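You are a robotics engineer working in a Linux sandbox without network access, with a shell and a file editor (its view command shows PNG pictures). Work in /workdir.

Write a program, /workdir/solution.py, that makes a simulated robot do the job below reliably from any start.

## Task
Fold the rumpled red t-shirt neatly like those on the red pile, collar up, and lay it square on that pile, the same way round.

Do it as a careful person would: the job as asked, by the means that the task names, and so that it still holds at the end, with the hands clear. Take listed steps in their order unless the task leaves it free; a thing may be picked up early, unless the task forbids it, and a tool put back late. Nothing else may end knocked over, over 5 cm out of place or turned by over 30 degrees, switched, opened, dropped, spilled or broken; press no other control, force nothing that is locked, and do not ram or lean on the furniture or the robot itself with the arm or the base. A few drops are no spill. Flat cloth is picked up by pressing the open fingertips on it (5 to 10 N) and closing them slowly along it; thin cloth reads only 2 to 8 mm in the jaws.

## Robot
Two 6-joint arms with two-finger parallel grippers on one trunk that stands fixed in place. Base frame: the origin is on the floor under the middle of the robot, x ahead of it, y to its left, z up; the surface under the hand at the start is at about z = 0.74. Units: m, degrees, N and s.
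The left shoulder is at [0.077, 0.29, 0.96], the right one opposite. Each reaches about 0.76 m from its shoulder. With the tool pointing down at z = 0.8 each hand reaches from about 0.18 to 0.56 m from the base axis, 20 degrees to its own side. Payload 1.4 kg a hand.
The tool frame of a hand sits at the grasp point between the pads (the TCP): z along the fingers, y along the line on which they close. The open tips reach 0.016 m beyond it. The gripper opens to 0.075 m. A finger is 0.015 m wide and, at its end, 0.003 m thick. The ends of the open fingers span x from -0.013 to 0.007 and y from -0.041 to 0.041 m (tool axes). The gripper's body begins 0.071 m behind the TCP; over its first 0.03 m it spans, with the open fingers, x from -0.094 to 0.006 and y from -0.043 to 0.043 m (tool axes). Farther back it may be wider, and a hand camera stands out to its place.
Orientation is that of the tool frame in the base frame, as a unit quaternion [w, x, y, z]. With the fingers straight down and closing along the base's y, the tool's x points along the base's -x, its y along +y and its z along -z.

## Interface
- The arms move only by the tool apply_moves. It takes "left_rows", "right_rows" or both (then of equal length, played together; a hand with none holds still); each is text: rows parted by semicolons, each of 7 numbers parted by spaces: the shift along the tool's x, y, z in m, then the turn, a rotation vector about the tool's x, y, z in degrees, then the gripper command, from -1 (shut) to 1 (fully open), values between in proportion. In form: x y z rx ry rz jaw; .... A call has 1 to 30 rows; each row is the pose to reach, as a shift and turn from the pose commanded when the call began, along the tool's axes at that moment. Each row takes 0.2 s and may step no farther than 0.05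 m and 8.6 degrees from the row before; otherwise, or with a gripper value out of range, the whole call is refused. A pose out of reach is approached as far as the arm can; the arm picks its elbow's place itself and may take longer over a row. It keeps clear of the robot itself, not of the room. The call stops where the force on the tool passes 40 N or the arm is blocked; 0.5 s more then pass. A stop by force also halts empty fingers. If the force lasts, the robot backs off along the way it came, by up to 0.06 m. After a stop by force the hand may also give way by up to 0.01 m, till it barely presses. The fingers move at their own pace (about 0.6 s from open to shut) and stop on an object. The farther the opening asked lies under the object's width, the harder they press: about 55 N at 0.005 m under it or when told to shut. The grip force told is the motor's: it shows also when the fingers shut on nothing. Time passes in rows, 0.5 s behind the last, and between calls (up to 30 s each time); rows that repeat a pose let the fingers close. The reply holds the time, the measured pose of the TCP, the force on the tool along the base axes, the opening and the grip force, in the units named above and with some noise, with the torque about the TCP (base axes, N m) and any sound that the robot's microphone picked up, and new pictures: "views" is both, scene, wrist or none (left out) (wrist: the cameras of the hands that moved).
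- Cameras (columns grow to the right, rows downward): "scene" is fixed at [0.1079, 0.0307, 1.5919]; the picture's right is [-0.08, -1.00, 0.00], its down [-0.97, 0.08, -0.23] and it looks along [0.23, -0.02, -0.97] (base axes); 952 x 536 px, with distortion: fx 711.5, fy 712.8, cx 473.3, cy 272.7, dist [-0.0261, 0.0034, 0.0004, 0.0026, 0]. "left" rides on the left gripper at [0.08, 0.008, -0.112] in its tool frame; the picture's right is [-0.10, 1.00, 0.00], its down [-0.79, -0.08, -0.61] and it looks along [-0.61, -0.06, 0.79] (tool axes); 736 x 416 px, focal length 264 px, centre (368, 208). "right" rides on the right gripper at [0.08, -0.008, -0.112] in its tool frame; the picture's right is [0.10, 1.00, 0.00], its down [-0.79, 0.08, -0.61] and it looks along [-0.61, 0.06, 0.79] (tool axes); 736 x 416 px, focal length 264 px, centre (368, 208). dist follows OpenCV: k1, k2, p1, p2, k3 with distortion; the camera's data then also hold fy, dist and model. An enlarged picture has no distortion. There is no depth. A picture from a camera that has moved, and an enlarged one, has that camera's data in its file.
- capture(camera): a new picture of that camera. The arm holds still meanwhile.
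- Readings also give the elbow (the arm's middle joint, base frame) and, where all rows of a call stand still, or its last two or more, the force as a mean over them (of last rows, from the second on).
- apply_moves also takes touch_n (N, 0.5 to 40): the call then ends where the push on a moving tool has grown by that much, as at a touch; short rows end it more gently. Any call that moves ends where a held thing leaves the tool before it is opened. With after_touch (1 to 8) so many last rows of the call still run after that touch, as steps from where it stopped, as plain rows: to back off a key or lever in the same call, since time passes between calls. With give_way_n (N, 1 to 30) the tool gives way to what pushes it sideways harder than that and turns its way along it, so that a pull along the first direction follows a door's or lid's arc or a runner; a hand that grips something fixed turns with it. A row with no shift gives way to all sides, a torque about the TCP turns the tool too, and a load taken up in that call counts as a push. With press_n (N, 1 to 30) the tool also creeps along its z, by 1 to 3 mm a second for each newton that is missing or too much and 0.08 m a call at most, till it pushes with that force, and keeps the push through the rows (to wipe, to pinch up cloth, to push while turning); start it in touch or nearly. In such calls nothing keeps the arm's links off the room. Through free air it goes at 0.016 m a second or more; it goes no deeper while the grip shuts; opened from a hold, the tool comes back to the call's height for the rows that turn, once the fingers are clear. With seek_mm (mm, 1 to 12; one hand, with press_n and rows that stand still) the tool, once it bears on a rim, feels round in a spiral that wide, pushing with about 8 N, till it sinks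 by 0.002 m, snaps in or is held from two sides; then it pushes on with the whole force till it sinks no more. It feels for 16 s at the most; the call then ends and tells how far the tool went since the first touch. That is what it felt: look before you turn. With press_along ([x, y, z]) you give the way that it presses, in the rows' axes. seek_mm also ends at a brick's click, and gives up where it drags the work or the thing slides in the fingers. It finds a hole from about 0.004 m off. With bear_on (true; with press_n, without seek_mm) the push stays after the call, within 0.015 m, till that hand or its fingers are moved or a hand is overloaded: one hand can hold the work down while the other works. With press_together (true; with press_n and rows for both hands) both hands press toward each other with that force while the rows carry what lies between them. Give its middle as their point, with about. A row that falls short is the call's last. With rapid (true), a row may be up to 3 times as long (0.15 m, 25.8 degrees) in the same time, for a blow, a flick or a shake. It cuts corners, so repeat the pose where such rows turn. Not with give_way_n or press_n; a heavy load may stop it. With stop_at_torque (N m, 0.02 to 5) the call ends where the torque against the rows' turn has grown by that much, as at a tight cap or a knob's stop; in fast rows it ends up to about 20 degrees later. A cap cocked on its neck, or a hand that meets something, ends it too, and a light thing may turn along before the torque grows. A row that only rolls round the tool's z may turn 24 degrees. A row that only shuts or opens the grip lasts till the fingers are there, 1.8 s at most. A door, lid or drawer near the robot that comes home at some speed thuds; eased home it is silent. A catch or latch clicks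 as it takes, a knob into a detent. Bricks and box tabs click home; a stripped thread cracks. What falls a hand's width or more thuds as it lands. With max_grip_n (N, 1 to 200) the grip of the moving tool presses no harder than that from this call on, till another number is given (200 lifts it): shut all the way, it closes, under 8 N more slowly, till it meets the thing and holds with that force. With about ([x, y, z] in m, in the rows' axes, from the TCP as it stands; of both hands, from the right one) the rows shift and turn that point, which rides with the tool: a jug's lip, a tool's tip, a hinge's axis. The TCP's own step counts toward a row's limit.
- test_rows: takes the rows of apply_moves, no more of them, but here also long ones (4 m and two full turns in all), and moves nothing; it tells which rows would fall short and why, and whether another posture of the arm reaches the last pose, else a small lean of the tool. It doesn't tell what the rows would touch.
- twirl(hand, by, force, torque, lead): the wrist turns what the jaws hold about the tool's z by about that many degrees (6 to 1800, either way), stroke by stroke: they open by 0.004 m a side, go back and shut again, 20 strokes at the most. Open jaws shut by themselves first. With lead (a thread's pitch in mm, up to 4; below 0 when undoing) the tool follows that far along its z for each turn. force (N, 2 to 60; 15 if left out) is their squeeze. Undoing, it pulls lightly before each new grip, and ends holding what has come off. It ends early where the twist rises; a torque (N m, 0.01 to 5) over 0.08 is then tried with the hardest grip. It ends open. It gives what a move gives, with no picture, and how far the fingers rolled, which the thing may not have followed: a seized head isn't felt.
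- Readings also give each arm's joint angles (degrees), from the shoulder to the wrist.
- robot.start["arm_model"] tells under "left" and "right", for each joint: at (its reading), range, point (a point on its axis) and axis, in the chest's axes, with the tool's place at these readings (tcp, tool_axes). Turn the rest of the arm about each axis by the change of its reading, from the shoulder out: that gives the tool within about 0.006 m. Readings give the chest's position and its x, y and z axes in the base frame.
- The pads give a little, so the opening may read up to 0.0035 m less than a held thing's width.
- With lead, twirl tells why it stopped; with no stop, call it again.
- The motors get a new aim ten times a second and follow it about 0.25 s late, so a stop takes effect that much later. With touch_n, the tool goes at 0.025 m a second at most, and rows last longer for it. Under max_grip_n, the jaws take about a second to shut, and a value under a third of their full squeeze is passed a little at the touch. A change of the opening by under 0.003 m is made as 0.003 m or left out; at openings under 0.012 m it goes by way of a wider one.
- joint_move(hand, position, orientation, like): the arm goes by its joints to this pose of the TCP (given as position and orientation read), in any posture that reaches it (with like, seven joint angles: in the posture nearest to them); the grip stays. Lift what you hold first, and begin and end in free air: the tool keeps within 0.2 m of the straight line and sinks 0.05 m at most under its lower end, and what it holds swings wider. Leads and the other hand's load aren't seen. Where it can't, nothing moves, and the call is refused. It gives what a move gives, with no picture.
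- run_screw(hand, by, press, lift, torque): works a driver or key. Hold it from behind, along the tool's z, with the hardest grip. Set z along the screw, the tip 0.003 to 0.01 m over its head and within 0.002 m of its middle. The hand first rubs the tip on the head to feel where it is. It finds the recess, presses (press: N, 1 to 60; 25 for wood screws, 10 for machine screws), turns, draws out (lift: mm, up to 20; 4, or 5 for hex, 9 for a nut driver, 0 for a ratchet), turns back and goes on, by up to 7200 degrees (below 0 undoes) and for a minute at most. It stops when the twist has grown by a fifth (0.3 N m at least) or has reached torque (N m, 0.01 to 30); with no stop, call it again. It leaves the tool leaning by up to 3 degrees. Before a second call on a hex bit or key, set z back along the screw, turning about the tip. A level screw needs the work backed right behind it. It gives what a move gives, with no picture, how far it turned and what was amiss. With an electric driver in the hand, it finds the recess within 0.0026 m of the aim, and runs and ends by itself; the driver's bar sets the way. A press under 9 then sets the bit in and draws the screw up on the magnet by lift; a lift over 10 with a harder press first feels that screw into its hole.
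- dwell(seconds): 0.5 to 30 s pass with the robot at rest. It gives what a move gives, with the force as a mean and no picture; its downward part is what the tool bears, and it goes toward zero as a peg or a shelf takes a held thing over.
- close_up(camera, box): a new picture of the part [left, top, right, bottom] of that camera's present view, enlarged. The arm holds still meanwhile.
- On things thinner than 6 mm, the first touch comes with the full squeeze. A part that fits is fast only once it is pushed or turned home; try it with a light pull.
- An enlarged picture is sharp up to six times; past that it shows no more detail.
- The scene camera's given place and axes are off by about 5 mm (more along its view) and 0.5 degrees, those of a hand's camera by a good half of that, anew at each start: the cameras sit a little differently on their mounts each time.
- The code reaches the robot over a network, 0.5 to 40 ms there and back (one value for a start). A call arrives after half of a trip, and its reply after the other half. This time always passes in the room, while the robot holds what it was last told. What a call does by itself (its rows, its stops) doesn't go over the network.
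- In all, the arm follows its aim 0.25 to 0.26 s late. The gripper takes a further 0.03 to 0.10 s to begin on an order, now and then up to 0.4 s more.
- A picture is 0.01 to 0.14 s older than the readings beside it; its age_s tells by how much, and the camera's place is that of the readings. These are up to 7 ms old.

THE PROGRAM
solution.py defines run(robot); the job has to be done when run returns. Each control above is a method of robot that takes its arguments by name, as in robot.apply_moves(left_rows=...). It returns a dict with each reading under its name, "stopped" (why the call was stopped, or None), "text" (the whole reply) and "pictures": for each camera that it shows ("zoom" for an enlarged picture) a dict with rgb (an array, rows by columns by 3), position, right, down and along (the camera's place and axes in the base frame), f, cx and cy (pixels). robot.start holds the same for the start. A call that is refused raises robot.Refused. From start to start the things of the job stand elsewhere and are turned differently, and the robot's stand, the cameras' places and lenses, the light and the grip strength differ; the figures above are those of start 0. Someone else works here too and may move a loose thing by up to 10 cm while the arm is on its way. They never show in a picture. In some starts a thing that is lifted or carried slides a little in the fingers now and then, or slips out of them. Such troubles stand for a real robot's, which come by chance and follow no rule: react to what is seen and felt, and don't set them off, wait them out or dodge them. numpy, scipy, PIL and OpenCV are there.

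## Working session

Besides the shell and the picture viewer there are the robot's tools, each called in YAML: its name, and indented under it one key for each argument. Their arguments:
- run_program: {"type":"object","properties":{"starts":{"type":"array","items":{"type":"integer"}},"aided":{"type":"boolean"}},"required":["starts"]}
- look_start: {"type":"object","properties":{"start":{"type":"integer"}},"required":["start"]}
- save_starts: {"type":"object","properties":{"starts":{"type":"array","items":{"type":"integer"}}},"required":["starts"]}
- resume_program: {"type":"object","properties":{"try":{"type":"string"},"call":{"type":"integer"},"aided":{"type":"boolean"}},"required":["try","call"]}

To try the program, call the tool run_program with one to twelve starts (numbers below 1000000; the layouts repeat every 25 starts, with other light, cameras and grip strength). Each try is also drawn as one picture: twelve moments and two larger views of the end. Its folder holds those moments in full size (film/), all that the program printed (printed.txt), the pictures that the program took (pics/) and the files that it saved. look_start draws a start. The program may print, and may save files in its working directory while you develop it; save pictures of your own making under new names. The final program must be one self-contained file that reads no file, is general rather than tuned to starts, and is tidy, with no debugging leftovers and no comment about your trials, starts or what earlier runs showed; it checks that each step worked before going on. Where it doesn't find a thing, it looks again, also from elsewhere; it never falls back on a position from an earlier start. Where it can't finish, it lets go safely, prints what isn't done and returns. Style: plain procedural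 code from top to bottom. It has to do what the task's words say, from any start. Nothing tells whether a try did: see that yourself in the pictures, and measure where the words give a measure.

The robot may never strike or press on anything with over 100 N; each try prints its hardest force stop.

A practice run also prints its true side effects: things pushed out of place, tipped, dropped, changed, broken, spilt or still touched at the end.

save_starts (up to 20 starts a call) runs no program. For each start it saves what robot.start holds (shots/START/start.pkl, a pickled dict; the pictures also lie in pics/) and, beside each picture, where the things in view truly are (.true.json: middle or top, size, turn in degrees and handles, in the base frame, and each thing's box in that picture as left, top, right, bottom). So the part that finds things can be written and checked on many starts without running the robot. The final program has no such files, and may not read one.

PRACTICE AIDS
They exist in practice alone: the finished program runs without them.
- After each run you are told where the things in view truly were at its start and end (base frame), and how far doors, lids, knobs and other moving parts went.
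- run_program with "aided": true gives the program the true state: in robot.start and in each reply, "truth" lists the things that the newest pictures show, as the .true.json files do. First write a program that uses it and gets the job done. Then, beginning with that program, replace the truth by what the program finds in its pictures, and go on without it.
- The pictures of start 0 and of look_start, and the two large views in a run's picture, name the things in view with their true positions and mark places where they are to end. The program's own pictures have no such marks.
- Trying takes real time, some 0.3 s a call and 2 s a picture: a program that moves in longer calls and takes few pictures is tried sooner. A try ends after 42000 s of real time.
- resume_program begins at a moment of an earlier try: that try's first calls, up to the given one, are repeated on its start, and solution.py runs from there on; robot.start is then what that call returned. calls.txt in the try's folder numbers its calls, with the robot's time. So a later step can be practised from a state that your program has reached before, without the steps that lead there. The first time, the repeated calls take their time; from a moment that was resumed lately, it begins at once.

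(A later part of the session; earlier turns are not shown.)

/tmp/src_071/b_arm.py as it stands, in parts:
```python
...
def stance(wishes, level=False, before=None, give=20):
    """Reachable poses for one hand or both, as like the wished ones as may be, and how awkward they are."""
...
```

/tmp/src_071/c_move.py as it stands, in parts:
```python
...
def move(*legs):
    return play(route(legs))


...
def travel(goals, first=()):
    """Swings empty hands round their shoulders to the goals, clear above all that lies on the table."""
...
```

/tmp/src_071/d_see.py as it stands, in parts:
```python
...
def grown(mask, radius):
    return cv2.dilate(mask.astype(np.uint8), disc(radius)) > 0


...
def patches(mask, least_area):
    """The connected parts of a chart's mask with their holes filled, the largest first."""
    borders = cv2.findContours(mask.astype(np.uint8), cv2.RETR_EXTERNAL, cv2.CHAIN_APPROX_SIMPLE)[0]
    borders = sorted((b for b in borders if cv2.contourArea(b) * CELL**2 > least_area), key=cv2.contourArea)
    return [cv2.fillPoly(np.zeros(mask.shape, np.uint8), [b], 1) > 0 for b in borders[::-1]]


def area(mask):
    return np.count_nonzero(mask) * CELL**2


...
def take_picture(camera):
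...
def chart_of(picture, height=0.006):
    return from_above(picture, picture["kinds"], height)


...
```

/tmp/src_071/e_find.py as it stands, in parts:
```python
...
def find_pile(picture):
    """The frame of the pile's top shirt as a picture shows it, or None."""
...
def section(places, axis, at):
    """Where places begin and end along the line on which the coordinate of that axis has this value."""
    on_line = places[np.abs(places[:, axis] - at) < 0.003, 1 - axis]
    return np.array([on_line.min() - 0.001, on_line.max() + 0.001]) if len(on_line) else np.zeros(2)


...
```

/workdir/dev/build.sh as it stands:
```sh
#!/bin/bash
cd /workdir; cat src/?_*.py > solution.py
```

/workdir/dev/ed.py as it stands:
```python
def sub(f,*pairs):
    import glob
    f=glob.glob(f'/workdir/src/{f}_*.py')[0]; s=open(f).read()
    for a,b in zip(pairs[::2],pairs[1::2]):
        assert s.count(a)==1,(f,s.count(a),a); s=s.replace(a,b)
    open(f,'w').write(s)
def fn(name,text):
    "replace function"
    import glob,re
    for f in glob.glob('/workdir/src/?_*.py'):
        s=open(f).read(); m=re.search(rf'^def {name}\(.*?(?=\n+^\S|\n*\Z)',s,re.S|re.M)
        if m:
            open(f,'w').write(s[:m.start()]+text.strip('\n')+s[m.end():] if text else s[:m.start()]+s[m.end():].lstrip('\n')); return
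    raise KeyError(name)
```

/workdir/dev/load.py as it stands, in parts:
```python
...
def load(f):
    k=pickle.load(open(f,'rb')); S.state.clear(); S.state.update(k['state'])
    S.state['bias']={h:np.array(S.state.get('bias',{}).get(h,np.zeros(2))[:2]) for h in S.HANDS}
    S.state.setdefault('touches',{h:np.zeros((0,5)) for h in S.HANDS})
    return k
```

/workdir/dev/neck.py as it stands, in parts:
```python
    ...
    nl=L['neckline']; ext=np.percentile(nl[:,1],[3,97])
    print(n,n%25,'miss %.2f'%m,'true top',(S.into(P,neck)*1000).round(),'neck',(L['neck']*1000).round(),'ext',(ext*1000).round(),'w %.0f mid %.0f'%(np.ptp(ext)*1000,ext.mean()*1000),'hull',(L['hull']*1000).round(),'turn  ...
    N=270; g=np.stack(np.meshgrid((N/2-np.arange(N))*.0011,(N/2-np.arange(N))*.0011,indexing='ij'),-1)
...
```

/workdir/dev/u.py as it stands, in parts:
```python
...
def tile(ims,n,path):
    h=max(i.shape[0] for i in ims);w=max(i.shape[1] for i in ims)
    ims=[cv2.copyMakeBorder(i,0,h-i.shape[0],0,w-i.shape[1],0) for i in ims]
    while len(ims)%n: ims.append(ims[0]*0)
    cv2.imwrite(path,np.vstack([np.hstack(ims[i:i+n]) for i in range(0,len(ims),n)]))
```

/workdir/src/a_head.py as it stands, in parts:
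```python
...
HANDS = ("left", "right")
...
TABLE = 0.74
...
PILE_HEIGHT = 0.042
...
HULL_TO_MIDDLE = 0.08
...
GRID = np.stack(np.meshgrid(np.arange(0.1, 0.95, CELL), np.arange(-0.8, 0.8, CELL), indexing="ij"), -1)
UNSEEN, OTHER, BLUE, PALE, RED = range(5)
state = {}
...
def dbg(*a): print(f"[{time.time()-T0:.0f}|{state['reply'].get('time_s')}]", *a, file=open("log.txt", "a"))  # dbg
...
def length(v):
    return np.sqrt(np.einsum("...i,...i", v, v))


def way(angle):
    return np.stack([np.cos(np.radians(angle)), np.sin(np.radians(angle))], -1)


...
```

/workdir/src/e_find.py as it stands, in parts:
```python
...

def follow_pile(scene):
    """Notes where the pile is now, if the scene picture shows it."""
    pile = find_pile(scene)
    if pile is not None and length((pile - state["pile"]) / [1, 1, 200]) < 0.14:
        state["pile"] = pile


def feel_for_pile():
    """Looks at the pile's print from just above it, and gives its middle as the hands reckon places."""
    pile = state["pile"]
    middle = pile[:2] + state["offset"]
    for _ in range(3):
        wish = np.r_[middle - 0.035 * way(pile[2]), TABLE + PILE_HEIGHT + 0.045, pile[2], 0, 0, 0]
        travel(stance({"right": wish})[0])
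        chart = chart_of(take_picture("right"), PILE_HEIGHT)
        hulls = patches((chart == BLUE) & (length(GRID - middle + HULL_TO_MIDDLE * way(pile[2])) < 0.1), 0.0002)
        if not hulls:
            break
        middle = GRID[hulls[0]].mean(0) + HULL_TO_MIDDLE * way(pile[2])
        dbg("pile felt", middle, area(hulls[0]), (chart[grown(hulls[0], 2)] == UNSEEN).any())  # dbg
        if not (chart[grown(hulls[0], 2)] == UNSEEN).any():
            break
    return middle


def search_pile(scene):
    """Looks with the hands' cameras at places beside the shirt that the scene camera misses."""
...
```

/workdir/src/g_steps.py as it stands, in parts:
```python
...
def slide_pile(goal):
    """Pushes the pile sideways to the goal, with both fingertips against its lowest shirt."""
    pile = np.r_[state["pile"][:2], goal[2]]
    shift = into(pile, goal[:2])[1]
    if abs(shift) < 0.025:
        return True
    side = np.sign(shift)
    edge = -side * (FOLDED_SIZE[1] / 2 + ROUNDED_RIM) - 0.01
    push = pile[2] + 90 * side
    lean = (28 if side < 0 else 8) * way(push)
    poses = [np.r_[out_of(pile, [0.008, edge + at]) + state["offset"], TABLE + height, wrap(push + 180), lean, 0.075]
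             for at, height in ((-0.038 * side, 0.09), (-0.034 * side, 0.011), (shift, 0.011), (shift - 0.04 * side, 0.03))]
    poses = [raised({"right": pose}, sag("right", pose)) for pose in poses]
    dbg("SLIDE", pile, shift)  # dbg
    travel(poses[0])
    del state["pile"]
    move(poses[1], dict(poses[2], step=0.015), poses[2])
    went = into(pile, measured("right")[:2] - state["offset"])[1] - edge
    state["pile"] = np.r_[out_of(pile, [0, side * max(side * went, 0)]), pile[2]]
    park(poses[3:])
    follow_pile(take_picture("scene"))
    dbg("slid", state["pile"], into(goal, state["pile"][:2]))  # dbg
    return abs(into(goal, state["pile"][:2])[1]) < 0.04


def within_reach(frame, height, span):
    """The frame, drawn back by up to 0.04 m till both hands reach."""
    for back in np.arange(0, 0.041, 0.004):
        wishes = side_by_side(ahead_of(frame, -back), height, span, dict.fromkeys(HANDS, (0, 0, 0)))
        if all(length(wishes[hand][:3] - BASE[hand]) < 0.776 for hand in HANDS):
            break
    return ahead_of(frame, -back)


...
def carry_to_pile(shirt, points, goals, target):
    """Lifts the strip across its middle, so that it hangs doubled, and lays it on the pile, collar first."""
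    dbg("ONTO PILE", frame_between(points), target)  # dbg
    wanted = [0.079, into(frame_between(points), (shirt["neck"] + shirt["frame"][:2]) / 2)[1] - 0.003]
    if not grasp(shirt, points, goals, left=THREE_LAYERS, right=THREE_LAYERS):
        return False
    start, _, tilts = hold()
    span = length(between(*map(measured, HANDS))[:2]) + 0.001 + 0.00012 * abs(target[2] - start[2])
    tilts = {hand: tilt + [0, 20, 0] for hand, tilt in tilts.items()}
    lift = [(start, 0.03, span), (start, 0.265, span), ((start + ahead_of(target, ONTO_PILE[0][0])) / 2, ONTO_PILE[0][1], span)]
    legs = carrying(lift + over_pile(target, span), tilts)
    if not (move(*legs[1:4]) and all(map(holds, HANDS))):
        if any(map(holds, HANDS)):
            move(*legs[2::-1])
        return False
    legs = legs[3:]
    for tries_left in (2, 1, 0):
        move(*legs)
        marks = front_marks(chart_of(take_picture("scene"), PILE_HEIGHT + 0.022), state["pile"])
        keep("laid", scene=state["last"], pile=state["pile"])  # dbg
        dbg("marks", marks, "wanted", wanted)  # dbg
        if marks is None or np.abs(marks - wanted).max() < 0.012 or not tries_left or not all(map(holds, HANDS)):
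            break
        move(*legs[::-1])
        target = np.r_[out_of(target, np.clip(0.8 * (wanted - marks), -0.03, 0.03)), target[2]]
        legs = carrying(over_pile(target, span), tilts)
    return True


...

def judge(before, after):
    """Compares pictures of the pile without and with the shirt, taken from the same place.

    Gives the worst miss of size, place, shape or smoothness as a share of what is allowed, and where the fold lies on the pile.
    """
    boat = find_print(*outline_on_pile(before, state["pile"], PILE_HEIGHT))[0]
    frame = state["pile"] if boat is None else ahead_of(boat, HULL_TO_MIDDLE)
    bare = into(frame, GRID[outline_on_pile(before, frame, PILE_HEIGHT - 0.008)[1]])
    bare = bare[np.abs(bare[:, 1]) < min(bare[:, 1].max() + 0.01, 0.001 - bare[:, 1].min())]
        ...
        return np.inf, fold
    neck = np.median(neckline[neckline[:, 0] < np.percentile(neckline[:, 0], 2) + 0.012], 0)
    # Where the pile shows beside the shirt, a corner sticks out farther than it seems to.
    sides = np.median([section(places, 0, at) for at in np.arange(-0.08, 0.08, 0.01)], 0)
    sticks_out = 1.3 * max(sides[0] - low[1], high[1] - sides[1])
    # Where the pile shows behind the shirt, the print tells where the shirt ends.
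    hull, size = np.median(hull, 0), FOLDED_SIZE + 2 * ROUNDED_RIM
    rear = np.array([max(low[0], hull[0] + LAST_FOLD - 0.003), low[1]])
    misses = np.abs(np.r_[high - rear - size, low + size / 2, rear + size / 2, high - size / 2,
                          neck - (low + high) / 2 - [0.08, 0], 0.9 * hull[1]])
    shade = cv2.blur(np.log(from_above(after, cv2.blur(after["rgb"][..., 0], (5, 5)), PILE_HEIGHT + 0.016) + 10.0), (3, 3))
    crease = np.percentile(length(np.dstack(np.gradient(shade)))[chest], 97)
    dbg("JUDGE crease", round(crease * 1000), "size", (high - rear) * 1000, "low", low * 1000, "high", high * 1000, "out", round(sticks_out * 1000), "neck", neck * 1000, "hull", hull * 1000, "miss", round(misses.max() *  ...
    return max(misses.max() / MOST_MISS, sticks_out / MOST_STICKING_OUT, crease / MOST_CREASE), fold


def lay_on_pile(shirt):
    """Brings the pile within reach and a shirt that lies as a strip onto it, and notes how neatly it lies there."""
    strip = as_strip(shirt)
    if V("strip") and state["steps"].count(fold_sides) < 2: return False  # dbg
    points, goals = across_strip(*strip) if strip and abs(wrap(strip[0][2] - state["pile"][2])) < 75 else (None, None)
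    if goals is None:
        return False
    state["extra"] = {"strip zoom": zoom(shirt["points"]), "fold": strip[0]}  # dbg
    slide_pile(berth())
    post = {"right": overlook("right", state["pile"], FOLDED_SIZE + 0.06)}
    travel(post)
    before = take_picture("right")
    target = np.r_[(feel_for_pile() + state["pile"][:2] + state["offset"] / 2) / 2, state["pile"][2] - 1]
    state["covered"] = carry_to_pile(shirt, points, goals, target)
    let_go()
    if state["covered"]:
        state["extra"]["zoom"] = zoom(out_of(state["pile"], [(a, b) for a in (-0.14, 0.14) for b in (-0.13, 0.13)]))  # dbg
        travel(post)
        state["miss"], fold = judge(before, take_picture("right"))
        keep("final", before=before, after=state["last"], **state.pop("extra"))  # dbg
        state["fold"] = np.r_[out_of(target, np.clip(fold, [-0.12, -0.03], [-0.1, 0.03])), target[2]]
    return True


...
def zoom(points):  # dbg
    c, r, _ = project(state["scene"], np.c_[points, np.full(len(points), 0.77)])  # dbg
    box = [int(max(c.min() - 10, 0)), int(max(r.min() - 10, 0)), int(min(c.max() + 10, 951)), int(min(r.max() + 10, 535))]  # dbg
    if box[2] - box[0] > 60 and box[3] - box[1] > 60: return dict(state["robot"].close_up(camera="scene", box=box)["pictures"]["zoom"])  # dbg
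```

View /workdir/pics/a.png

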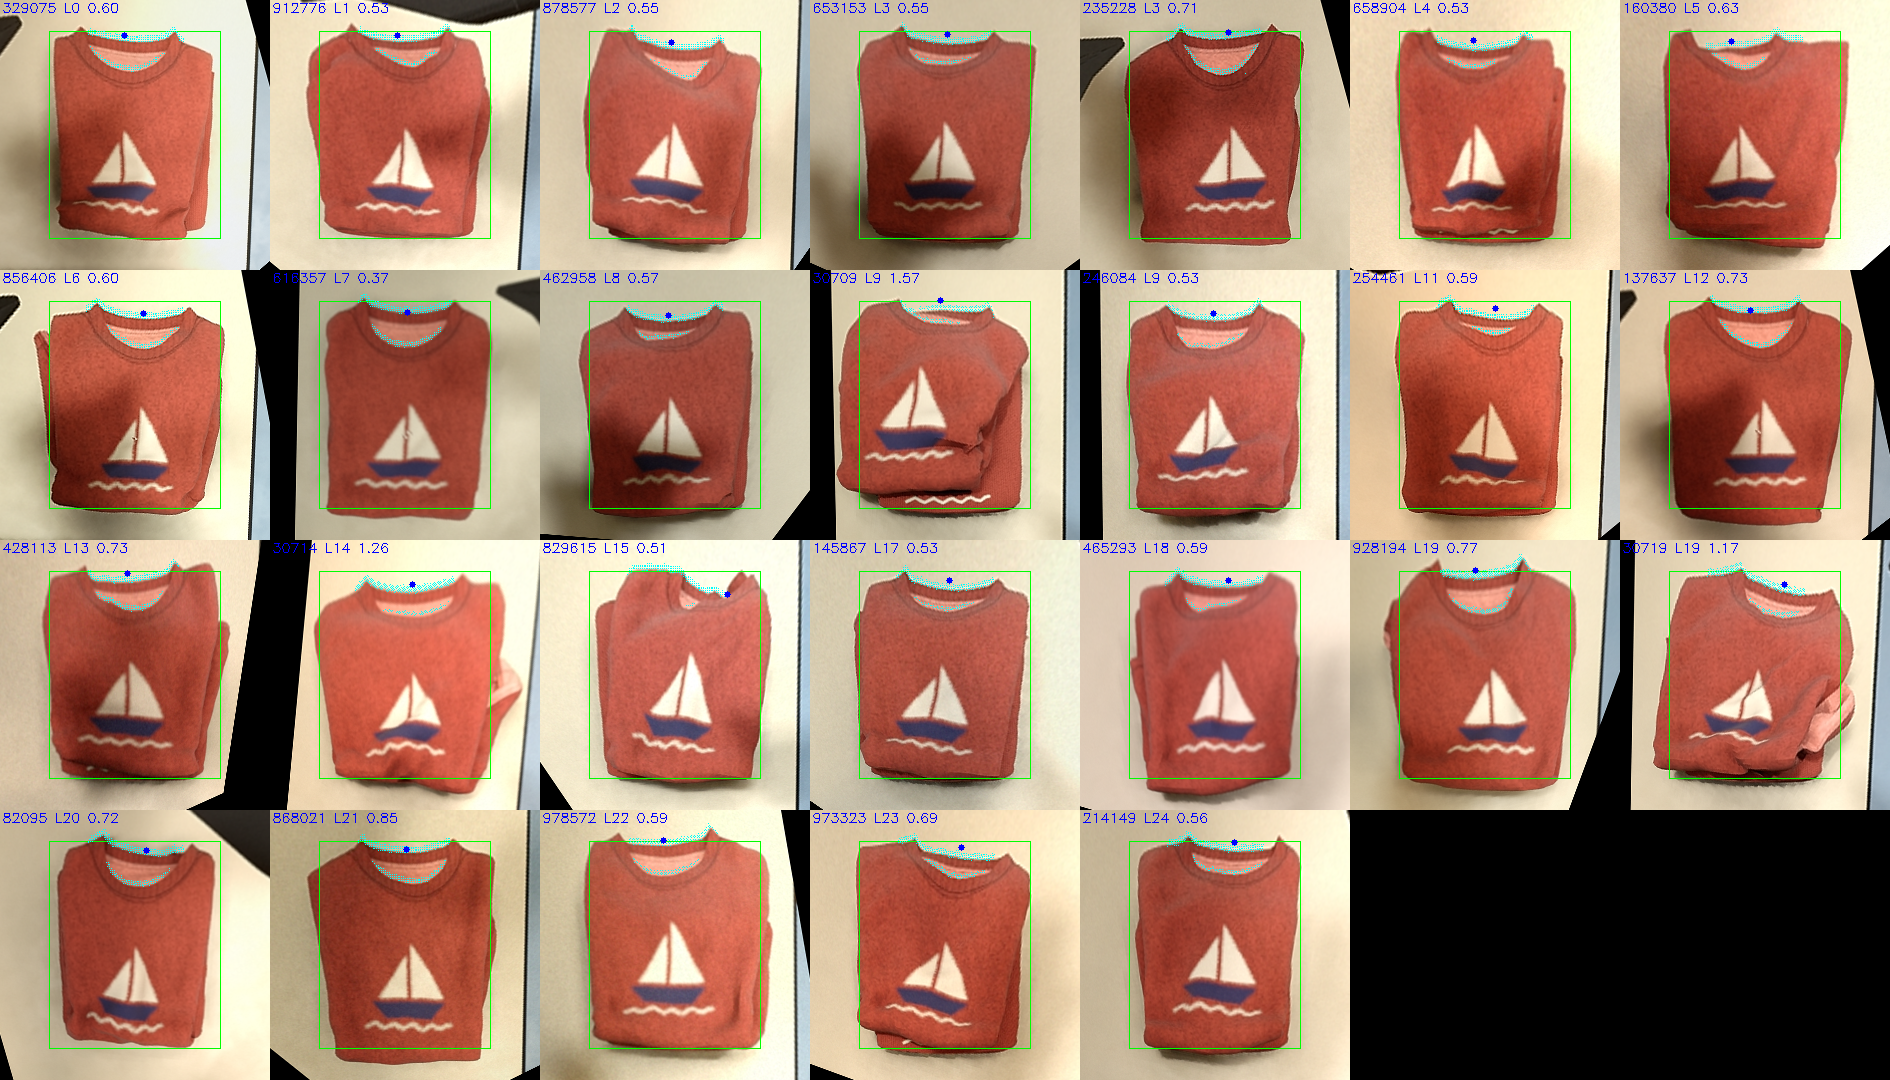

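```bash
cd /workdir && python3 - <<'EOF'
import sys; sys.path.insert(0,'dev')
from ed import *
sub('g','''def judge(before, after):''','''def collar_aside(places):
    """How far aside the collar lies, going by the dip between its two tips in the outline of these places."""
    asides = np.arange(-0.11, 0.11, 0.004)
    fronts = np.lib.stride_tricks.sliding_window_view([section(places, 1, aside)[1] for aside in asides], 25)
    dips = fronts[:, :4].max(1) + fronts[:, -4:].max(1) - 2 * fronts[:, 7:-7].mean(1)
    return asides[12:-12][dips > dips.max() - 0.002].mean()


def judge(before, after):''',
'''    misses = np.abs(np.r_[high - rear - size, low + size / 2, rear + size / 2, high - size / 2,
                          neck - (low + high) / 2 - [0.08, 0], 0.9 * hull[1]])''',
'''    collar = collar_aside(places)
    misses = np.abs(np.r_[high - rear - size, low + size / 2, rear + size / 2, high - size / 2, 0.9 * hull[1],
                          neck - (low + high) / 2 - [0.08, 0], collar - sides.mean(), 0.7 * (collar - hull[1])])''',
'"hull", hull * 1000, "miss"','"hull", hull * 1000, "collar", round(collar * 1000), "miss"')
EOF
sed -i "s/'ext',(ext\*1000).round(),'w %.0f mid %.0f'%(np.ptp(ext)\*1000,ext.mean()\*1000)/'collar %.0f'%(L['collar']*1000)/" dev/neck.py; python3 dev/neck.py
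```

```text
329075 0 miss 0.60 true top [109.  12.] neck [76.  8.] collar 8 hull [-62.  13.] turn -2 box mid 2 sides mid 2
912776 1 miss 0.53 true top [109.   8.] neck [81. -2.] collar 6 hull [-65.   6.] turn -3 box mid 8 sides mid 7
878577 2 miss 0.55 true top [102.   4.] neck [68. -9.] collar 0 hull [-59.  12.] turn -9 box mid 4 sides mid 7
653153 3 miss 0.55 true top [110.  -3.] neck [82.  6.] collar -4 hull [-61.   6.] turn -0 box mid -1 sides mid -1
235228 3 miss 0.71 true top [112. -15.] neck [73. -7.] collar -12 hull [-61. -19.] turn 5 box mid 1 sides mid -1
658904 4 miss 0.53 true top [104.  13.] neck [77. 14.] collar 12 hull [-64.  15.] turn -0 box mid 5 sides mid 5
160380 5 miss 0.98 true top [102.  26.] neck [79. 15.] collar 26 hull [-61.  17.] turn -1 box mid -1 sides mid 1
856406 6 miss 0.60 true top [101. -10.] neck [68. -8.] collar -8 hull [-72.   1.] turn -4 box mid 6 sides mid 3
616357 7 miss 0.37 true top [102.  -3.] neck [70. -0.] collar -4 hull [-70.  -0.] turn -0 box mid -3 sides mid -1
462958 8 miss 0.57 true top [99.  7.] neck [76. 16.] collar 8 hull [-64.  11.] turn 2 box mid 10 sides mid 8
30709 9 miss 1.57 true top [115.   5.] neck [94. 10.] collar 9 hull [-37.  39.] turn -13 box mid 14 sides mid 16
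246084 9 miss 0.53 true top [101.   2.] neck [67.  6.] collar 4 hull [-60.  12.] turn -3 box mid 1 sides mid 1
254461 11 miss 0.59 true top [107. -12.] neck [82. -8.] collar -8 hull [-67.   3.] turn -4 box mid 7 sides mid 4
137637 12 miss 0.73 true top [104.   5.] neck [69. -3.] collar 0 hull [-65.  -5.] turn 1 box mid -2 sides mid -1
428113 13 miss 0.73 true top [111.   8.] neck [77.  5.] collar 6 hull [-56.  10.] turn -2 box mid -0 sides mid 1
30714 14 miss 1.26 true top [100.  -8.] neck [ 70. -12.] collar -8 hull [-63.  -7.] turn -2 box mid -12 sides mid -8
829615 15 miss 1.17 true top [ 88. -58.] neck [ 78. -21.] collar -36 hull [-58.  -1.] turn -8 box mid -9 sides mid -7
145867 17 miss 0.58 true top [104.  -5.] neck [75. -3.] collar -6 hull [-60.  15.] turn -8 box mid 5 sides mid 6
465293 18 miss 0.59 true top [104. -15.] neck [77.  6.] collar -10 hull [-60.  -5.] turn 5 box mid 1 sides mid -1
928194 19 miss 0.77 true top [115.  11.] neck [73.  3.] collar 6 hull [-64. -11.] turn 6 box mid 5 sides mid 4
30719 19 miss 1.54 true top [ 99. -32.] neck [ 68. -27.] collar -34 hull [-55.  21.] turn -21 box mid 2 sides mid -0
82095 20 miss 0.72 true top [104. -13.] neck [70. -4.] collar -14 hull [-71.   9.] turn -5 box mid -1 sides mid 2
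868021 21 miss 0.85 true top [105.  -2.] neck [73. -6.] collar -2 hull [-70.  -4.] turn -1 box mid 3 sides mid -1
978572 22 miss 0.61 true top [115.  12.] neck [82. 10.] collar 12 hull [-54.   8.] turn 1 box mid -3 sides mid -3
973323 23 miss 1.00 true top [108. -18.] neck [ 78. -14.] collar -18 hull [-61.  16.] turn -12 box mid 3 sides mid 7
214149 24 miss 0.85 true top [113. -22.] neck [ 83. -16.] collar -22 hull [-51.  -5.] turn -5 box mid -2 sides mid -1
```

```bash
cd /workdir && python3 - <<'EOF'
import sys; sys.path.insert(0,'dev')
from ed import *
fn('follow_pile','''
def follow_pile(scene):
    """Notes where the pile is now, if the scene picture shows it."""
    pile = find_pile(scene)
    state["pile seen"] = pile is not None and length((pile - state["pile"]) / [1, 1, 200]) < 0.14
    if state["pile seen"]:
        state["pile"] = pile
''')
fn('feel_for_pile','''
def feel_for_pile():
    """Looks at the pile's print from just above it, and gives its middle as the hands reckon places."""
    pile = state["pile"]
    middle, back = pile[:2] + state["offset"], 0.045
    for _ in range(4):
        wish = np.r_[middle - back * way(pile[2]), TABLE + PILE_HEIGHT + 0.045, pile[2], 0, 0, 0]
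        travel(stance({"right": wish})[0])
        chart = chart_of(take_picture("right"), PILE_HEIGHT)
        hulls = patches((chart == BLUE) & (length(GRID - middle + HULL_TO_MIDDLE * way(pile[2])) < 0.1), 0.0002)
        if not hulls:
            back += 0.03
            continue
        middle = GRID[hulls[0]].mean(0) + HULL_TO_MIDDLE * way(pile[2])
        dbg("pile felt", middle, area(hulls[0]), (chart[grown(hulls[0], 2)] == UNSEEN).any())  # dbg
        if not (chart[grown(hulls[0], 2)] == UNSEEN).any():
            break
    return middle
''')
EOF
grep -h -E 'pile felt|ONTO PILE|\] pile \[|search' runs/0{58,63,64,69,72}*/log.txt -H | grep -E 'start[0-9]*(09|34|59|84|14|39|64|89|19|44|69|94|22|47)/' | sed 's/runs\///; s/log.txt:\[[0-9|.]*\]//' | cut -c1-150
```

```text
058_start5014/ pile [ 0.657  0.023 47.055] table [ 0.493  0.277 45.055] [-0.063 -0.296]
058_start5014/ pile felt [0.649 0.036] [0.678 0.042] 0.001444 False
058_start5014/ ONTO PILE [ 0.432  0.192 19.336] [ 0.665  0.036 46.134]
058_start5014/ pile felt [0.646 0.042] [0.681 0.043] 0.0014399999999999999 False
058_start5014/ ONTO PILE [ 0.447  0.197 19.785] [ 0.666  0.038 46.434]
058_start5019/ pile [ 0.661  0.02  46.899] table [ 0.5    0.272 44.899] [-0.063 -0.292]
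058_start5019/ pile felt [0.656 0.038] [0.666 0.038] 0.001336 False
058_start5019/ ONTO PILE [ 0.447  0.209 15.497] [ 0.662  0.034 46.018]
058_start5019/ pile felt [0.656 0.039] [0.666 0.04 ] 0.0013599999999999999 False
058_start5019/ ONTO PILE [ 0.446  0.206 14.95 ] [ 0.662  0.035 46.081]
058_start5019/ pile felt [0.658 0.035] [0.666 0.039] 0.001352 False
058_start5019/ ONTO PILE [ 0.443  0.207 14.264] [ 0.663  0.033 46.294]
058_start5022/ pile [ 0.586  0.02  46.925] table [ 0.428  0.275 44.425] [-0.065 -0.292]
058_start5022/ pile felt [0.586 0.019] [0.574 0.015] 0.000888 True
058_start5022/ pile felt [0.574 0.015] [0.572 0.015] 0.000856 False
058_start5022/ ONTO PILE [ 0.422  0.198 12.509] [ 0.579  0.018 45.902]
058_start5047/ pile [ 0.582  0.026 46.883] table [ 0.421  0.278 44.883] [-0.063 -0.292]
058_start5047/ pile felt [0.584 0.022] [0.571 0.018] 0.000896 True
058_start5047/ pile felt [0.571 0.018] [0.569 0.017] 0.0008759999999999999 False
058_start5047/ ONTO PILE [ 0.41   0.221 12.424] [ 0.576  0.021 46.017]
058_start5209/ pile [ 0.648  0.032 46.91 ] table [ 0.484  0.287 44.91 ] [-0.063 -0.296]
058_start5209/ pile felt [0.651 0.024] [0.646 0.015] 0.000904 True
058_start5209/ pile felt [0.646 0.015] [0.648 0.015] 0.0009559999999999999 False
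058_start5209/ ONTO PILE [ 0.422  0.212 13.194] [ 0.649  0.022 45.91 ]
063_start6114/ pile [ 0.649  0.021 45.959] table [ 0.483  0.278 44.959] [-0.065 -0.299]
063_start6114/ pile felt [0.643 0.036] [0.669 0.035] 0.0012959999999999998 False
063_start6114/ ONTO PILE [ 0.446  0.202 15.895] [ 0.658  0.032 44.984]
063_start6119/ pile [ 0.643  0.03  46.621] table [ 0.472  0.283 45.621] [-0.061 -0.299]
063_start6119/ pile felt [0.648 0.04 ] [0.66 0.04] 0.001188 False
063_start6119/ ONTO PILE [ 0.418  0.216 15.468] [ 0.653  0.037 45.778]
063_start6122/ pile [ 0.581  0.027 47.039] table [ 0.416  0.281 45.539] [-0.066 -0.295]
063_start6122/ pile felt [0.578 0.019] [0.573 0.012] 0.0009159999999999999 False
063_start6122/ ONTO PILE [ 0.412  0.224 14.797] [ 0.576  0.018 46.018]
063_start6209/ pile [ 0.658  0.031 47.707] table [ 0.496  0.283 44.707] [-0.062 -0.293]
063_start6209/ pile felt [0.652 0.024] [0.65  0.023] 0.0009119999999999999 False
063_start6209/ ONTO PILE [ 0.42   0.207 14.621] [ 0.652  0.026 46.778]
063_start6214/ pile [ 0.637  0.02  46.276] table [ 0.476  0.276 44.276] [-0.063 -0.296]
063_start6214/ pile felt [0.645 0.036] [0.668 0.037] 0.001304 False
063_start6214/ ONTO PILE [ 0.436  0.193 17.39 ] [ 0.655  0.032 45.073]
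063_start6222/ search [ 0.371 -0.034] [ 0.546 -0.008 42.053]
063_start6222/ pile felt [ 0.546 -0.008] [0.577 0.009] 0.000904 False
063_start6222/ pile [ 0.577  0.009 44.553] table [ 0.423  0.276 45.053] [-0.081 -0.297]
063_start6222/ pile felt [0.576 0.003] [0.576 0.008] 0.000908 False
063_start6222/ ONTO PILE [ 0.43   0.193 12.662] [ 0.576  0.007 43.553]
064_start7109/ pile [ 0.651  0.03  47.304] table [ 0.485  0.284 45.304] [-0.063 -0.296]
064_start7109/ pile felt [0.651 0.025] [0.644 0.024] 0.000988 False
064_start7109/ ONTO PILE [ 0.445  0.227 12.777] [ 0.647  0.026 46.212]
064_start7114/ pile [ 0.648  0.025 46.96 ] table [ 0.487  0.276 44.96 ] [-0.063 -0.292]
064_start7114/ pile felt [0.644 0.04 ] [0.655 0.028] 0.000832 False
064_start7114/ ONTO PILE [ 0.453  0.198 17.357] [ 0.651  0.03  45.883]
064_start7119/ pile [ 0.638  0.023 46.725] table [ 0.475  0.278 44.725] [-0.063 -0.296]
064_start7119/ pile felt [0.652 0.031] [0.654 0.028] 0.00094 False
064_start7119/ ONTO PILE [ 0.429  0.203 13.466] [ 0.65   0.028 45.605]
064_start7122/ search [ 0.362 -0.036] [ 0.544 -0.007 42.397]
064_start7122/ pile felt [ 0.544 -0.007] [0.576 0.01 ] 0.000888 False
064_start7122/ pile [ 0.576  0.01  45.897] table [ 0.416  0.274 45.897] [-0.078 -0.298]
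064_start7134/ pile [ 0.645  0.015 46.55 ] table [ 0.483  0.265 45.55 ] [-0.065 -0.291]
064_start7134/ pile felt [0.652 0.02 ] [0.648 0.016] 0.001 False
064_start7134/ ONTO PILE [ 0.431  0.192 13.338] [ 0.648  0.017 45.844]
064_start7139/ pile [ 0.653  0.033 46.203] table [ 0.49   0.286 44.703] [-0.062 -0.295]
064_start7139/ pile felt [0.648 0.035] [0.656 0.022] 0.000892 False
064_start7139/ ONTO PILE [ 0.434  0.224 14.239] [ 0.653  0.028 45.498]
064_start7144/ pile [ 0.659  0.026 46.893] table [ 0.498  0.278 44.893] [-0.063 -0.292]
064_start7144/ pile felt [0.649 0.036] [0.659 0.034] 0.001032 False
064_start7144/ ONTO PILE [ 0.43   0.201 16.074] [ 0.657  0.033 45.944]
064_start7147/ pile [ 0.582  0.023 47.132] table [ 0.423  0.277 44.632] [-0.065 -0.292]
064_start7147/ pile felt [0.582 0.019] [0.576 0.017] 0.001124 False
064_start7147/ ONTO PILE [ 0.414  0.221 11.834] [ 0.579  0.019 46.284]
069_start8109/ pile [ 0.66   0.016 47.048] table [ 0.498  0.267 45.048] [-0.063 -0.292]
069_start8109/ pile felt [0.654 0.02 ] [0.65 0.02] 0.000928 False
069_start8109/ ONTO PILE [ 0.426  0.187 14.572] [ 0.653  0.019 45.926]
069_start8114/ pile [ 0.652  0.025 47.518] table [ 0.485  0.278 45.518] [-0.063 -0.296]
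069_start8114/ pile felt [0.645 0.035] [0.659 0.027] 0.001084 False
069_start8114/ ONTO PILE [ 0.422  0.19  16.915] [ 0.653  0.028 46.178]
069_start8122/ pile [ 0.574  0.021 47.471] table [ 0.407  0.274 44.971] [-0.061 -0.296]
069_start8122/ pile felt [0.578 0.023] [0.577 0.019] 0.001036 False
069_start8122/ ONTO PILE [ 0.391  0.214 13.922] [ 0.576  0.02  46.319]
072_start30709/ pile [ 0.65   0.029 47.14 ] table [ 0.482  0.28  45.64 ] [-0.062 -0.295]
072_start30709/ pile felt [0.646 0.015] 0.00086 True
072_start30709/ pile felt [0.649 0.015] 0.0009239999999999999 False
072_start30709/ ONTO PILE [ 0.409  0.213 12.903] [ 0.65   0.021 46.14 ]
072_start30714/ pile [ 0.657  0.018 47.228] table [ 0.498  0.272 44.728] [-0.065 -0.292]
072_start30714/ pile felt [0.657 0.027] 0.000976 False
072_start30714/ ONTO PILE [ 0.433  0.198 15.934] [ 0.655  0.027 46.267]
072_start30719/ pile [ 0.655  0.017 46.279] table [ 0.494  0.273 44.779] [-0.066 -0.295]
072_start30719/ pile felt [0.655 0.03 ] 0.001016 False
072_start30719/ ONTO PILE [ 0.42   0.191 17.341] [ 0.654  0.027 45.309]
072_start955789/ search [ 0.451 -0.018] [ 0.627  0.054 44.013]
072_start955789/ pile felt [0.677 0.04 ] 0.0013 False
072_start955789/ pile [ 0.677  0.04  45.513] table [ 0.485  0.287 45.513] [-0.042 -0.31 ]
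072_start955789/ ONTO PILE [ 0.404  0.22  11.451] [ 0.676  0.045 44.513]
```

```bash
cd /workdir && python3 - <<'EOF'
import sys; sys.path.insert(0,'dev')
from ed import *
sub('g','''    target = np.r_[(feel_for_pile() + state["pile"][:2] + state["offset"] / 2) / 2, state["pile"][2] - 1]
''','''    middle = feel_for_pile()
    if state["pile seen"]:
        middle = (middle + state["pile"][:2] + state["offset"] / 2) / 2
    target = np.r_[middle, state["pile"][2] - 1]
''',
'''    """The frame, drawn back by up to 0.04 m till both hands reach."""
    for back in np.arange(0, 0.041, 0.004):''','''    """The frame, drawn back till both hands reach."""
    for back in np.arange(0, 0.1, 0.004):''',
'''    if not (move(*legs[1:4]) and all(map(holds, HANDS))):
        if any(map(holds, HANDS)):''','''    arrived = move(*legs[1:4]) or all(length((state[hand] - legs[3][hand])[:3]) < 0.03 for hand in HANDS)
    if not (arrived and all(map(holds, HANDS))):
        if any(map(holds, HANDS)):''',
'''        move(*legs)
        marks =''','''        if not move(*legs) and state["left"][2] > TABLE + 0.15:
            move(*legs[2:])
        marks =''')
EOF
dev/build.sh; python3 - <<'EOF'
import cv2,numpy as np,sys,glob,pickle
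sys.path.insert(0,'/workdir/dev'); sys.path.insert(0,'/workdir'); import u
T=[]
for n in (30709,30714,30719,955789):
    d=f'/workdir/runs/072_start{n}/pics/'
    sc=sorted(glob.glob(d+'*scene.png')); z=sorted(glob.glob(d+'*zoom.png'))[0]
    prev=[s for s in sc if s<z]
    for f in (prev[-2],z):
        T.append(u.top(u.load(f),x=(0.15,0.72),y=(-0.02,0.5),res=0.0012,grid=True))
u.tile(T,4,'/workdir/pics/a.png')
EOF
for n in 30719 955789; do sed -n '/SIDES/,/strip?/p' runs/072_start$n/log.txt | cut -c1-250|head -40; done
```

```text
[767|91.0] SIDES [ 0.457  0.279 -5.883] {'left': array([0.606, 0.196]), 'right': array([0.231, 0.228])} 6.054015935215222 22.42550940821352
[767|91.0] stance {'left': array([-6., 25., -3.]), 'right': array([-43., -18.,  17.])} [(7, 5), (9, 6), (59, 53), (68, 62)]
[767|91.0] !! arms -0.0
[770|95.8]     |l [0.602 0.207 0.799] [ -5.  20. -10.] e=[-0. -3.  0.] F=[7.3, -1.3, 0.9] w=0.0374 |r [0.228 0.251 0.808] [-40.  10.  30.] e=[-0.  2. -3.] F=[0.5, 0.9, 2.0] w=0.0366 
[771|95.8] register left offset [-0.002  0.011  0.003] [0.9 0.4 0.1] fit 1.0
[771|95.8] register right offset [-0.008  0.015  0.004] [-3.5  1.  -0.9] fit 1.0
[771|95.8] !! arms -0.008
[772|97.5]     |l [0.6   0.206 0.788] [-6. 24. -4.] e=[-1. -1. -0.] F=[5.9, -0.5, -1.2] w=0.0374 |r [0.227 0.248 0.797] [-43. -16.  19.] e=[ 1.  0. -1.] F=[-6.8, -10.5, 1.2] w=0.0366 
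[779|98.8]     |l [0.6   0.207 0.751] [-6. 25. -3.] e=[-1. -0.  3.] F=[-1.9, 0.8, 1.1] w=0.0374 |r [0.225 0.248 0.759] [-43. -16.  19.] e=[-1. -0.  1.] F=[0.1, 0.2, 1.4] w=0.0366 
[784|99.6]     |l [0.6   0.207 0.749] [-6. 25. -3.] e=[-1.  0.  3.] F=[-2.0, -0.4, 2.1] w=0.0374 |r [0.226 0.247 0.755] [-43. -16.  19.] e=[-0. -1.  0.] F=[-3.2, -4.4, 0.5] w=0.0366 
[789|100.3]     |l [0.6   0.207 0.746] [-6. 25. -3.] e=[-0. -0.  2.] F=[-3.2, 1.4, 0.4] w=0.0374 |r [0.225 0.249 0.754] [-43. -16.  19.] e=[-1.  1.  2.] F=[-2.4, -3.5, 2.7] w=0.0366 
[794|101.1]     |l [0.601 0.206 0.745] [-6. 25. -3.] e=[ 0. -1.  3.] F=[-0.7, 0.6, 3.0] w=0.0374 |r [0.224 0.25  0.753] [-43. -17.  19.] e=[-2.  2.  4.] F=[-3.3, -4.2, 4.8] w=0.0366 
[799|101.8]     |l [0.602 0.207 0.744] [-6. 25. -4.] e=[ 1. -1.  5.] F=[0.6, -0.8, 5.3] w=0.0374 
[806|102.6]     |r [0.224 0.251 0.753] [-43. -17.  20.] e=[-3.  3.  6.] F=[2.0, 1.0, 4.3] w=0.0366 
[806|102.6] touch left -1 expected -2
[806|102.6] touch right 5 expected 9
[816|103.7]     |l [0.604 0.206 0.745] [-6. 26. -4.] e=[ 5. -1.  5.] F=[7.5, -0.9, 3.2] w=0.0034 |r [0.223 0.255 0.753] [-43. -17.  20.] e=[-2.  5.  5.] F=[-5.0, -9.9, 4.9] w=0.0027 
[835|104.5]     |l [0.599 0.207 0.762] [-6. 24. -3.] e=[-2.  0. -2.] F=[-3.9, -0.6, -1.4] w=0.0034 |r [0.223 0.249 0.771] [-43. -17.  19.] e=[-3.  1. -2.] F=[0.5, 2.8, -2.2] w=0.0027 
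[847|105.6]     |r [0.225 0.248 0.772] [-44. -17.  19.] e=[-1. -0. -3.] F=[-0.6, 0.4, -1.7] w=0.0481 
[863|107.0]     |r [0.225 0.248 0.759] [-44. -16.  19.] e=[-1. -1.  1.] F=[0.6, -0.2, 0.9] w=0.0481 
[874|107.7]     |r [0.225 0.248 0.757] [-44. -16.  19.] e=[-1. -0.  1.] F=[-0.1, -0.3, 2.8] w=0.0481 
[894|108.5]     |r [0.225 0.249 0.755] [-44. -16.  19.] e=[-1.  1.  1.] F=[-1.6, -0.9, 1.0] w=0.0481 
[900|109.2]     |r [0.225 0.249 0.754] [-43. -17.  19.] e=[-1.  1.  3.] F=[0.5, 0.8, 2.4] w=0.0481 
[907|110.0]     |r [0.225 0.25  0.753] [-43. -17.  20.] e=[-1.  2.  4.] F=[-2.6, -4.9, 4.6] w=0.0481 
[924|111.2]     |r [0.223 0.253 0.754] [-43. -17.  20.] e=[-1.  4.  4.] F=[-3.6, -9.2, 2.9] w=0.0044 
[940|112.0]     |r [0.225 0.249 0.773] [-43. -16.  19.] e=[-1.  1. -1.] F=[-2.9, -5.6, -0.4] w=0.0041 
[992|115.0]     |l [0.648 0.17  1.075] [ 31.  48. -31.] e=[-7. -1. -0.] F=[-2.7, -0.8, -1.9] w=0.0032 |r [0.286 0.077 1.08 ] [12.  2. 30.] e=[ 5.  0. -1.] F=[7.3, 6.7, 5.1] w=0.0039 
[1091|120.5]     |l [0.64  0.197 0.757] [17. 29. -1.] e=[-1. -1.  1.] F=[-11.7, 2.2, 1.7] w=0.0032 |r [0.283 0.112 0.762] [15.  1.  1.] e=[4. 5. 1.] F=[2.5, 3.5, 0.5] w=0.0039 
[1121|127.1]     |l [0.199 0.56  0.955] [17. -0. -0.] e=[-1.  0. -5.] F=[1.9, 2.0, 0.5] w=0.0343 |r [ 0.141 -0.58   0.959] [-4. -0. -0.] e=[ 1. -0. -1.] F=[-1.0, 2.8, -2.6] w=0.0338 
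[1122|127.8]     |l [0.199 0.56  0.955] [17. -0. -0.] e=[-1.  0. -5.] F=[1.2, 2.7, 1.3] w=0.0343 |r [ 0.141 -0.581  0.959] [-4. -0. -0.] e=[ 1. -1. -1.] F=[0.1, 1.0, -1.8] w=0.0338 
[1123|127.8] strip? [ 0.47   0.2   17.341] [ 0.471  0.199 17.656] widths [0.163 0.179 0.196 0.198 0.191 0.17  0.168 0.168 0.168 0.167 0.165] ends [-0.247  0.178] neck [ 0.154 -0.007] []
[844|105.1] SIDES [ 0.452  0.283 -4.63 ] {'left': array([0.614, 0.215]), 'right': array([0.229, 0.225])} 6.0136353664251265 24.367030008339256
[845|105.1] stance {'left': array([-5., 30., -2.]), 'right': array([-42., -19.,  17.])} [(7, 5), (8, 6), (59, 52), (84, 77)]
[845|105.1] !! arms -0.011
[847|109.7]     |l [0.615 0.222 0.801] [  1.  30. -20.] e=[-3.  2.  2.] F=[-9.5, -0.5, 0.1] w=0.037 |r [0.233 0.238 0.816] [-40.   0.  20.] e=[0. 1. 2.] F=[-0.2, -1.2, 0.9] w=0.037 
[848|109.7] register left offset [ 0.001  0.003 -0.004] [ 1.6 -1.  -0.9] fit 1.0
[848|109.7] register right offset [-0.004  0.011  0.002] [-5.9 -0.7 -3.4] fit 0.98
[848|109.7] !! arms -0.002
[849|111.0]     |l [0.61  0.219 0.791] [-5. 30. -4.] e=[-1. -0.  2.] F=[-9.1, 0.0, 0.2] w=0.037 |r [0.229 0.242 0.805] [-42. -16.  19.] e=[1. 1. 0.] F=[-5.2, -7.2, 0.6] w=0.037 
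[857|112.3]     |l [0.611 0.218 0.751] [-5. 30. -4.] e=[ 0. -1.  0.] F=[-2.3, 0.7, 1.5] w=0.037 |r [0.228 0.241 0.765] [-42. -16.  19.] e=[0. 0. 1.] F=[-1.8, -3.7, 2.5] w=0.037 
[865|113.1]     |l [0.611 0.217 0.748] [-5. 30. -4.] e=[ 0. -2.  1.] F=[-1.3, -0.1, 1.2] w=0.037 |r [0.229 0.241 0.764] [-42. -16.  19.] e=[ 1. -0.  2.] F=[-0.1, 0.2, 2.6] w=0.037 
[875|113.9]     |l [0.611 0.218 0.744] [-5. 30. -4.] e=[-0. -1.  0.] F=[-2.3, 0.4, 1.3] w=0.037 |r [0.228 0.242 0.763] [-42. -16.  19.] e=[0. 1. 4.] F=[-3.6, -5.4, 3.8] w=0.037 
[894|114.6]     |l [0.611 0.219 0.742] [-5. 30. -4.] e=[ 1. -1.  1.] F=[5.9, -1.1, -0.1] w=0.037 |r [0.227 0.244 0.763] [-42. -17.  20.] e=[-1.  3.  5.] F=[2.8, 3.1, 3.3] w=0.037 
[903|115.4]     |l [0.614 0.218 0.741] [-5. 31. -4.] e=[ 3. -1.  3.] F=[3.0, -0.2, 3.8] w=0.037 
[913|116.1]     |l [0.615 0.219 0.74 ] [-5. 31. -4.] e=[ 5. -0.  5.] F=[-5.0, 0.8, 6.1] w=0.037 
[913|116.1] touch left -6 expected -1
[913|116.1] touch right 15 expected 15
[939|117.5]     |l [0.617 0.22  0.741] [-5. 31. -3.] e=[8. 1. 4.] F=[-3.5, 0.8, 4.0] w=0.0027 |r [0.227 0.247 0.764] [-42. -16.  20.] e=[1. 5. 5.] F=[6.8, 8.6, 0.6] w=0.003 
[952|118.3]     |l [0.611 0.219 0.76 ] [-5. 30. -3.] e=[ 0.  0. -4.] F=[9.0, -1.2, -2.8] w=0.0027 |r [0.229 0.242 0.781] [-42. -17.  19.] e=[1. 0. 1.] F=[6.4, 11.0, -2.4] w=0.003 
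[994|121.1]     |l [0.628 0.159 1.064] [ 21.  49. -20.] e=[-4.  0. -5.] F=[-8.6, 1.4, -5.3] w=0.0027 |r [0.243 0.115 1.089] [ 5.  1. 30.] e=[ 1. -1.  1.] F=[-4.9, -5.0, -5.0] w=0.0027 
[1008|122.1]     |l [0.635 0.158 1.063] [ 21.  48. -20.] e=[-8. -2. -6.] F=[10.1, -2.4, 4.4] w=0.0027 |r [0.237 0.116 1.089] [ 6.  1. 30.] e=[4. 1. 0.] F=[6.5, 4.5, 4.4] w=0.0027 
[1123|128.2]     |l [0.629 0.189 0.75 ] [ 9. 29. -0.] e=[-3. -0. -1.] F=[-12.5, 2.9, 2.4] w=0.0027 |r [0.237 0.148 0.769] [ 8. -9. 11.] e=[2. 3. 1.] F=[2.3, 1.4, 0.5] w=0.0027 
[1138|132.8]     |l [0.203 0.56  0.959] [9. 0. 0.] e=[ 3. -0. -1.] F=[2.0, 1.9, 1.1] w=0.0338 |r [ 0.139 -0.578  0.961] [-4. -0. -0.] e=[-1.  2.  1.] F=[1.6, -4.0, 1.0] w=0.0338 
[1139|132.8] strip? [ 0.454  0.226 11.451] [ 0.456  0.216 10.596] widths [0.173 0.192 0.184 0.177 0.168 0.168 0.168 0.167 0.166 0.165 0.16 ] ends [-0.243  0.185] neck [ 0.157 -0.012] []
```

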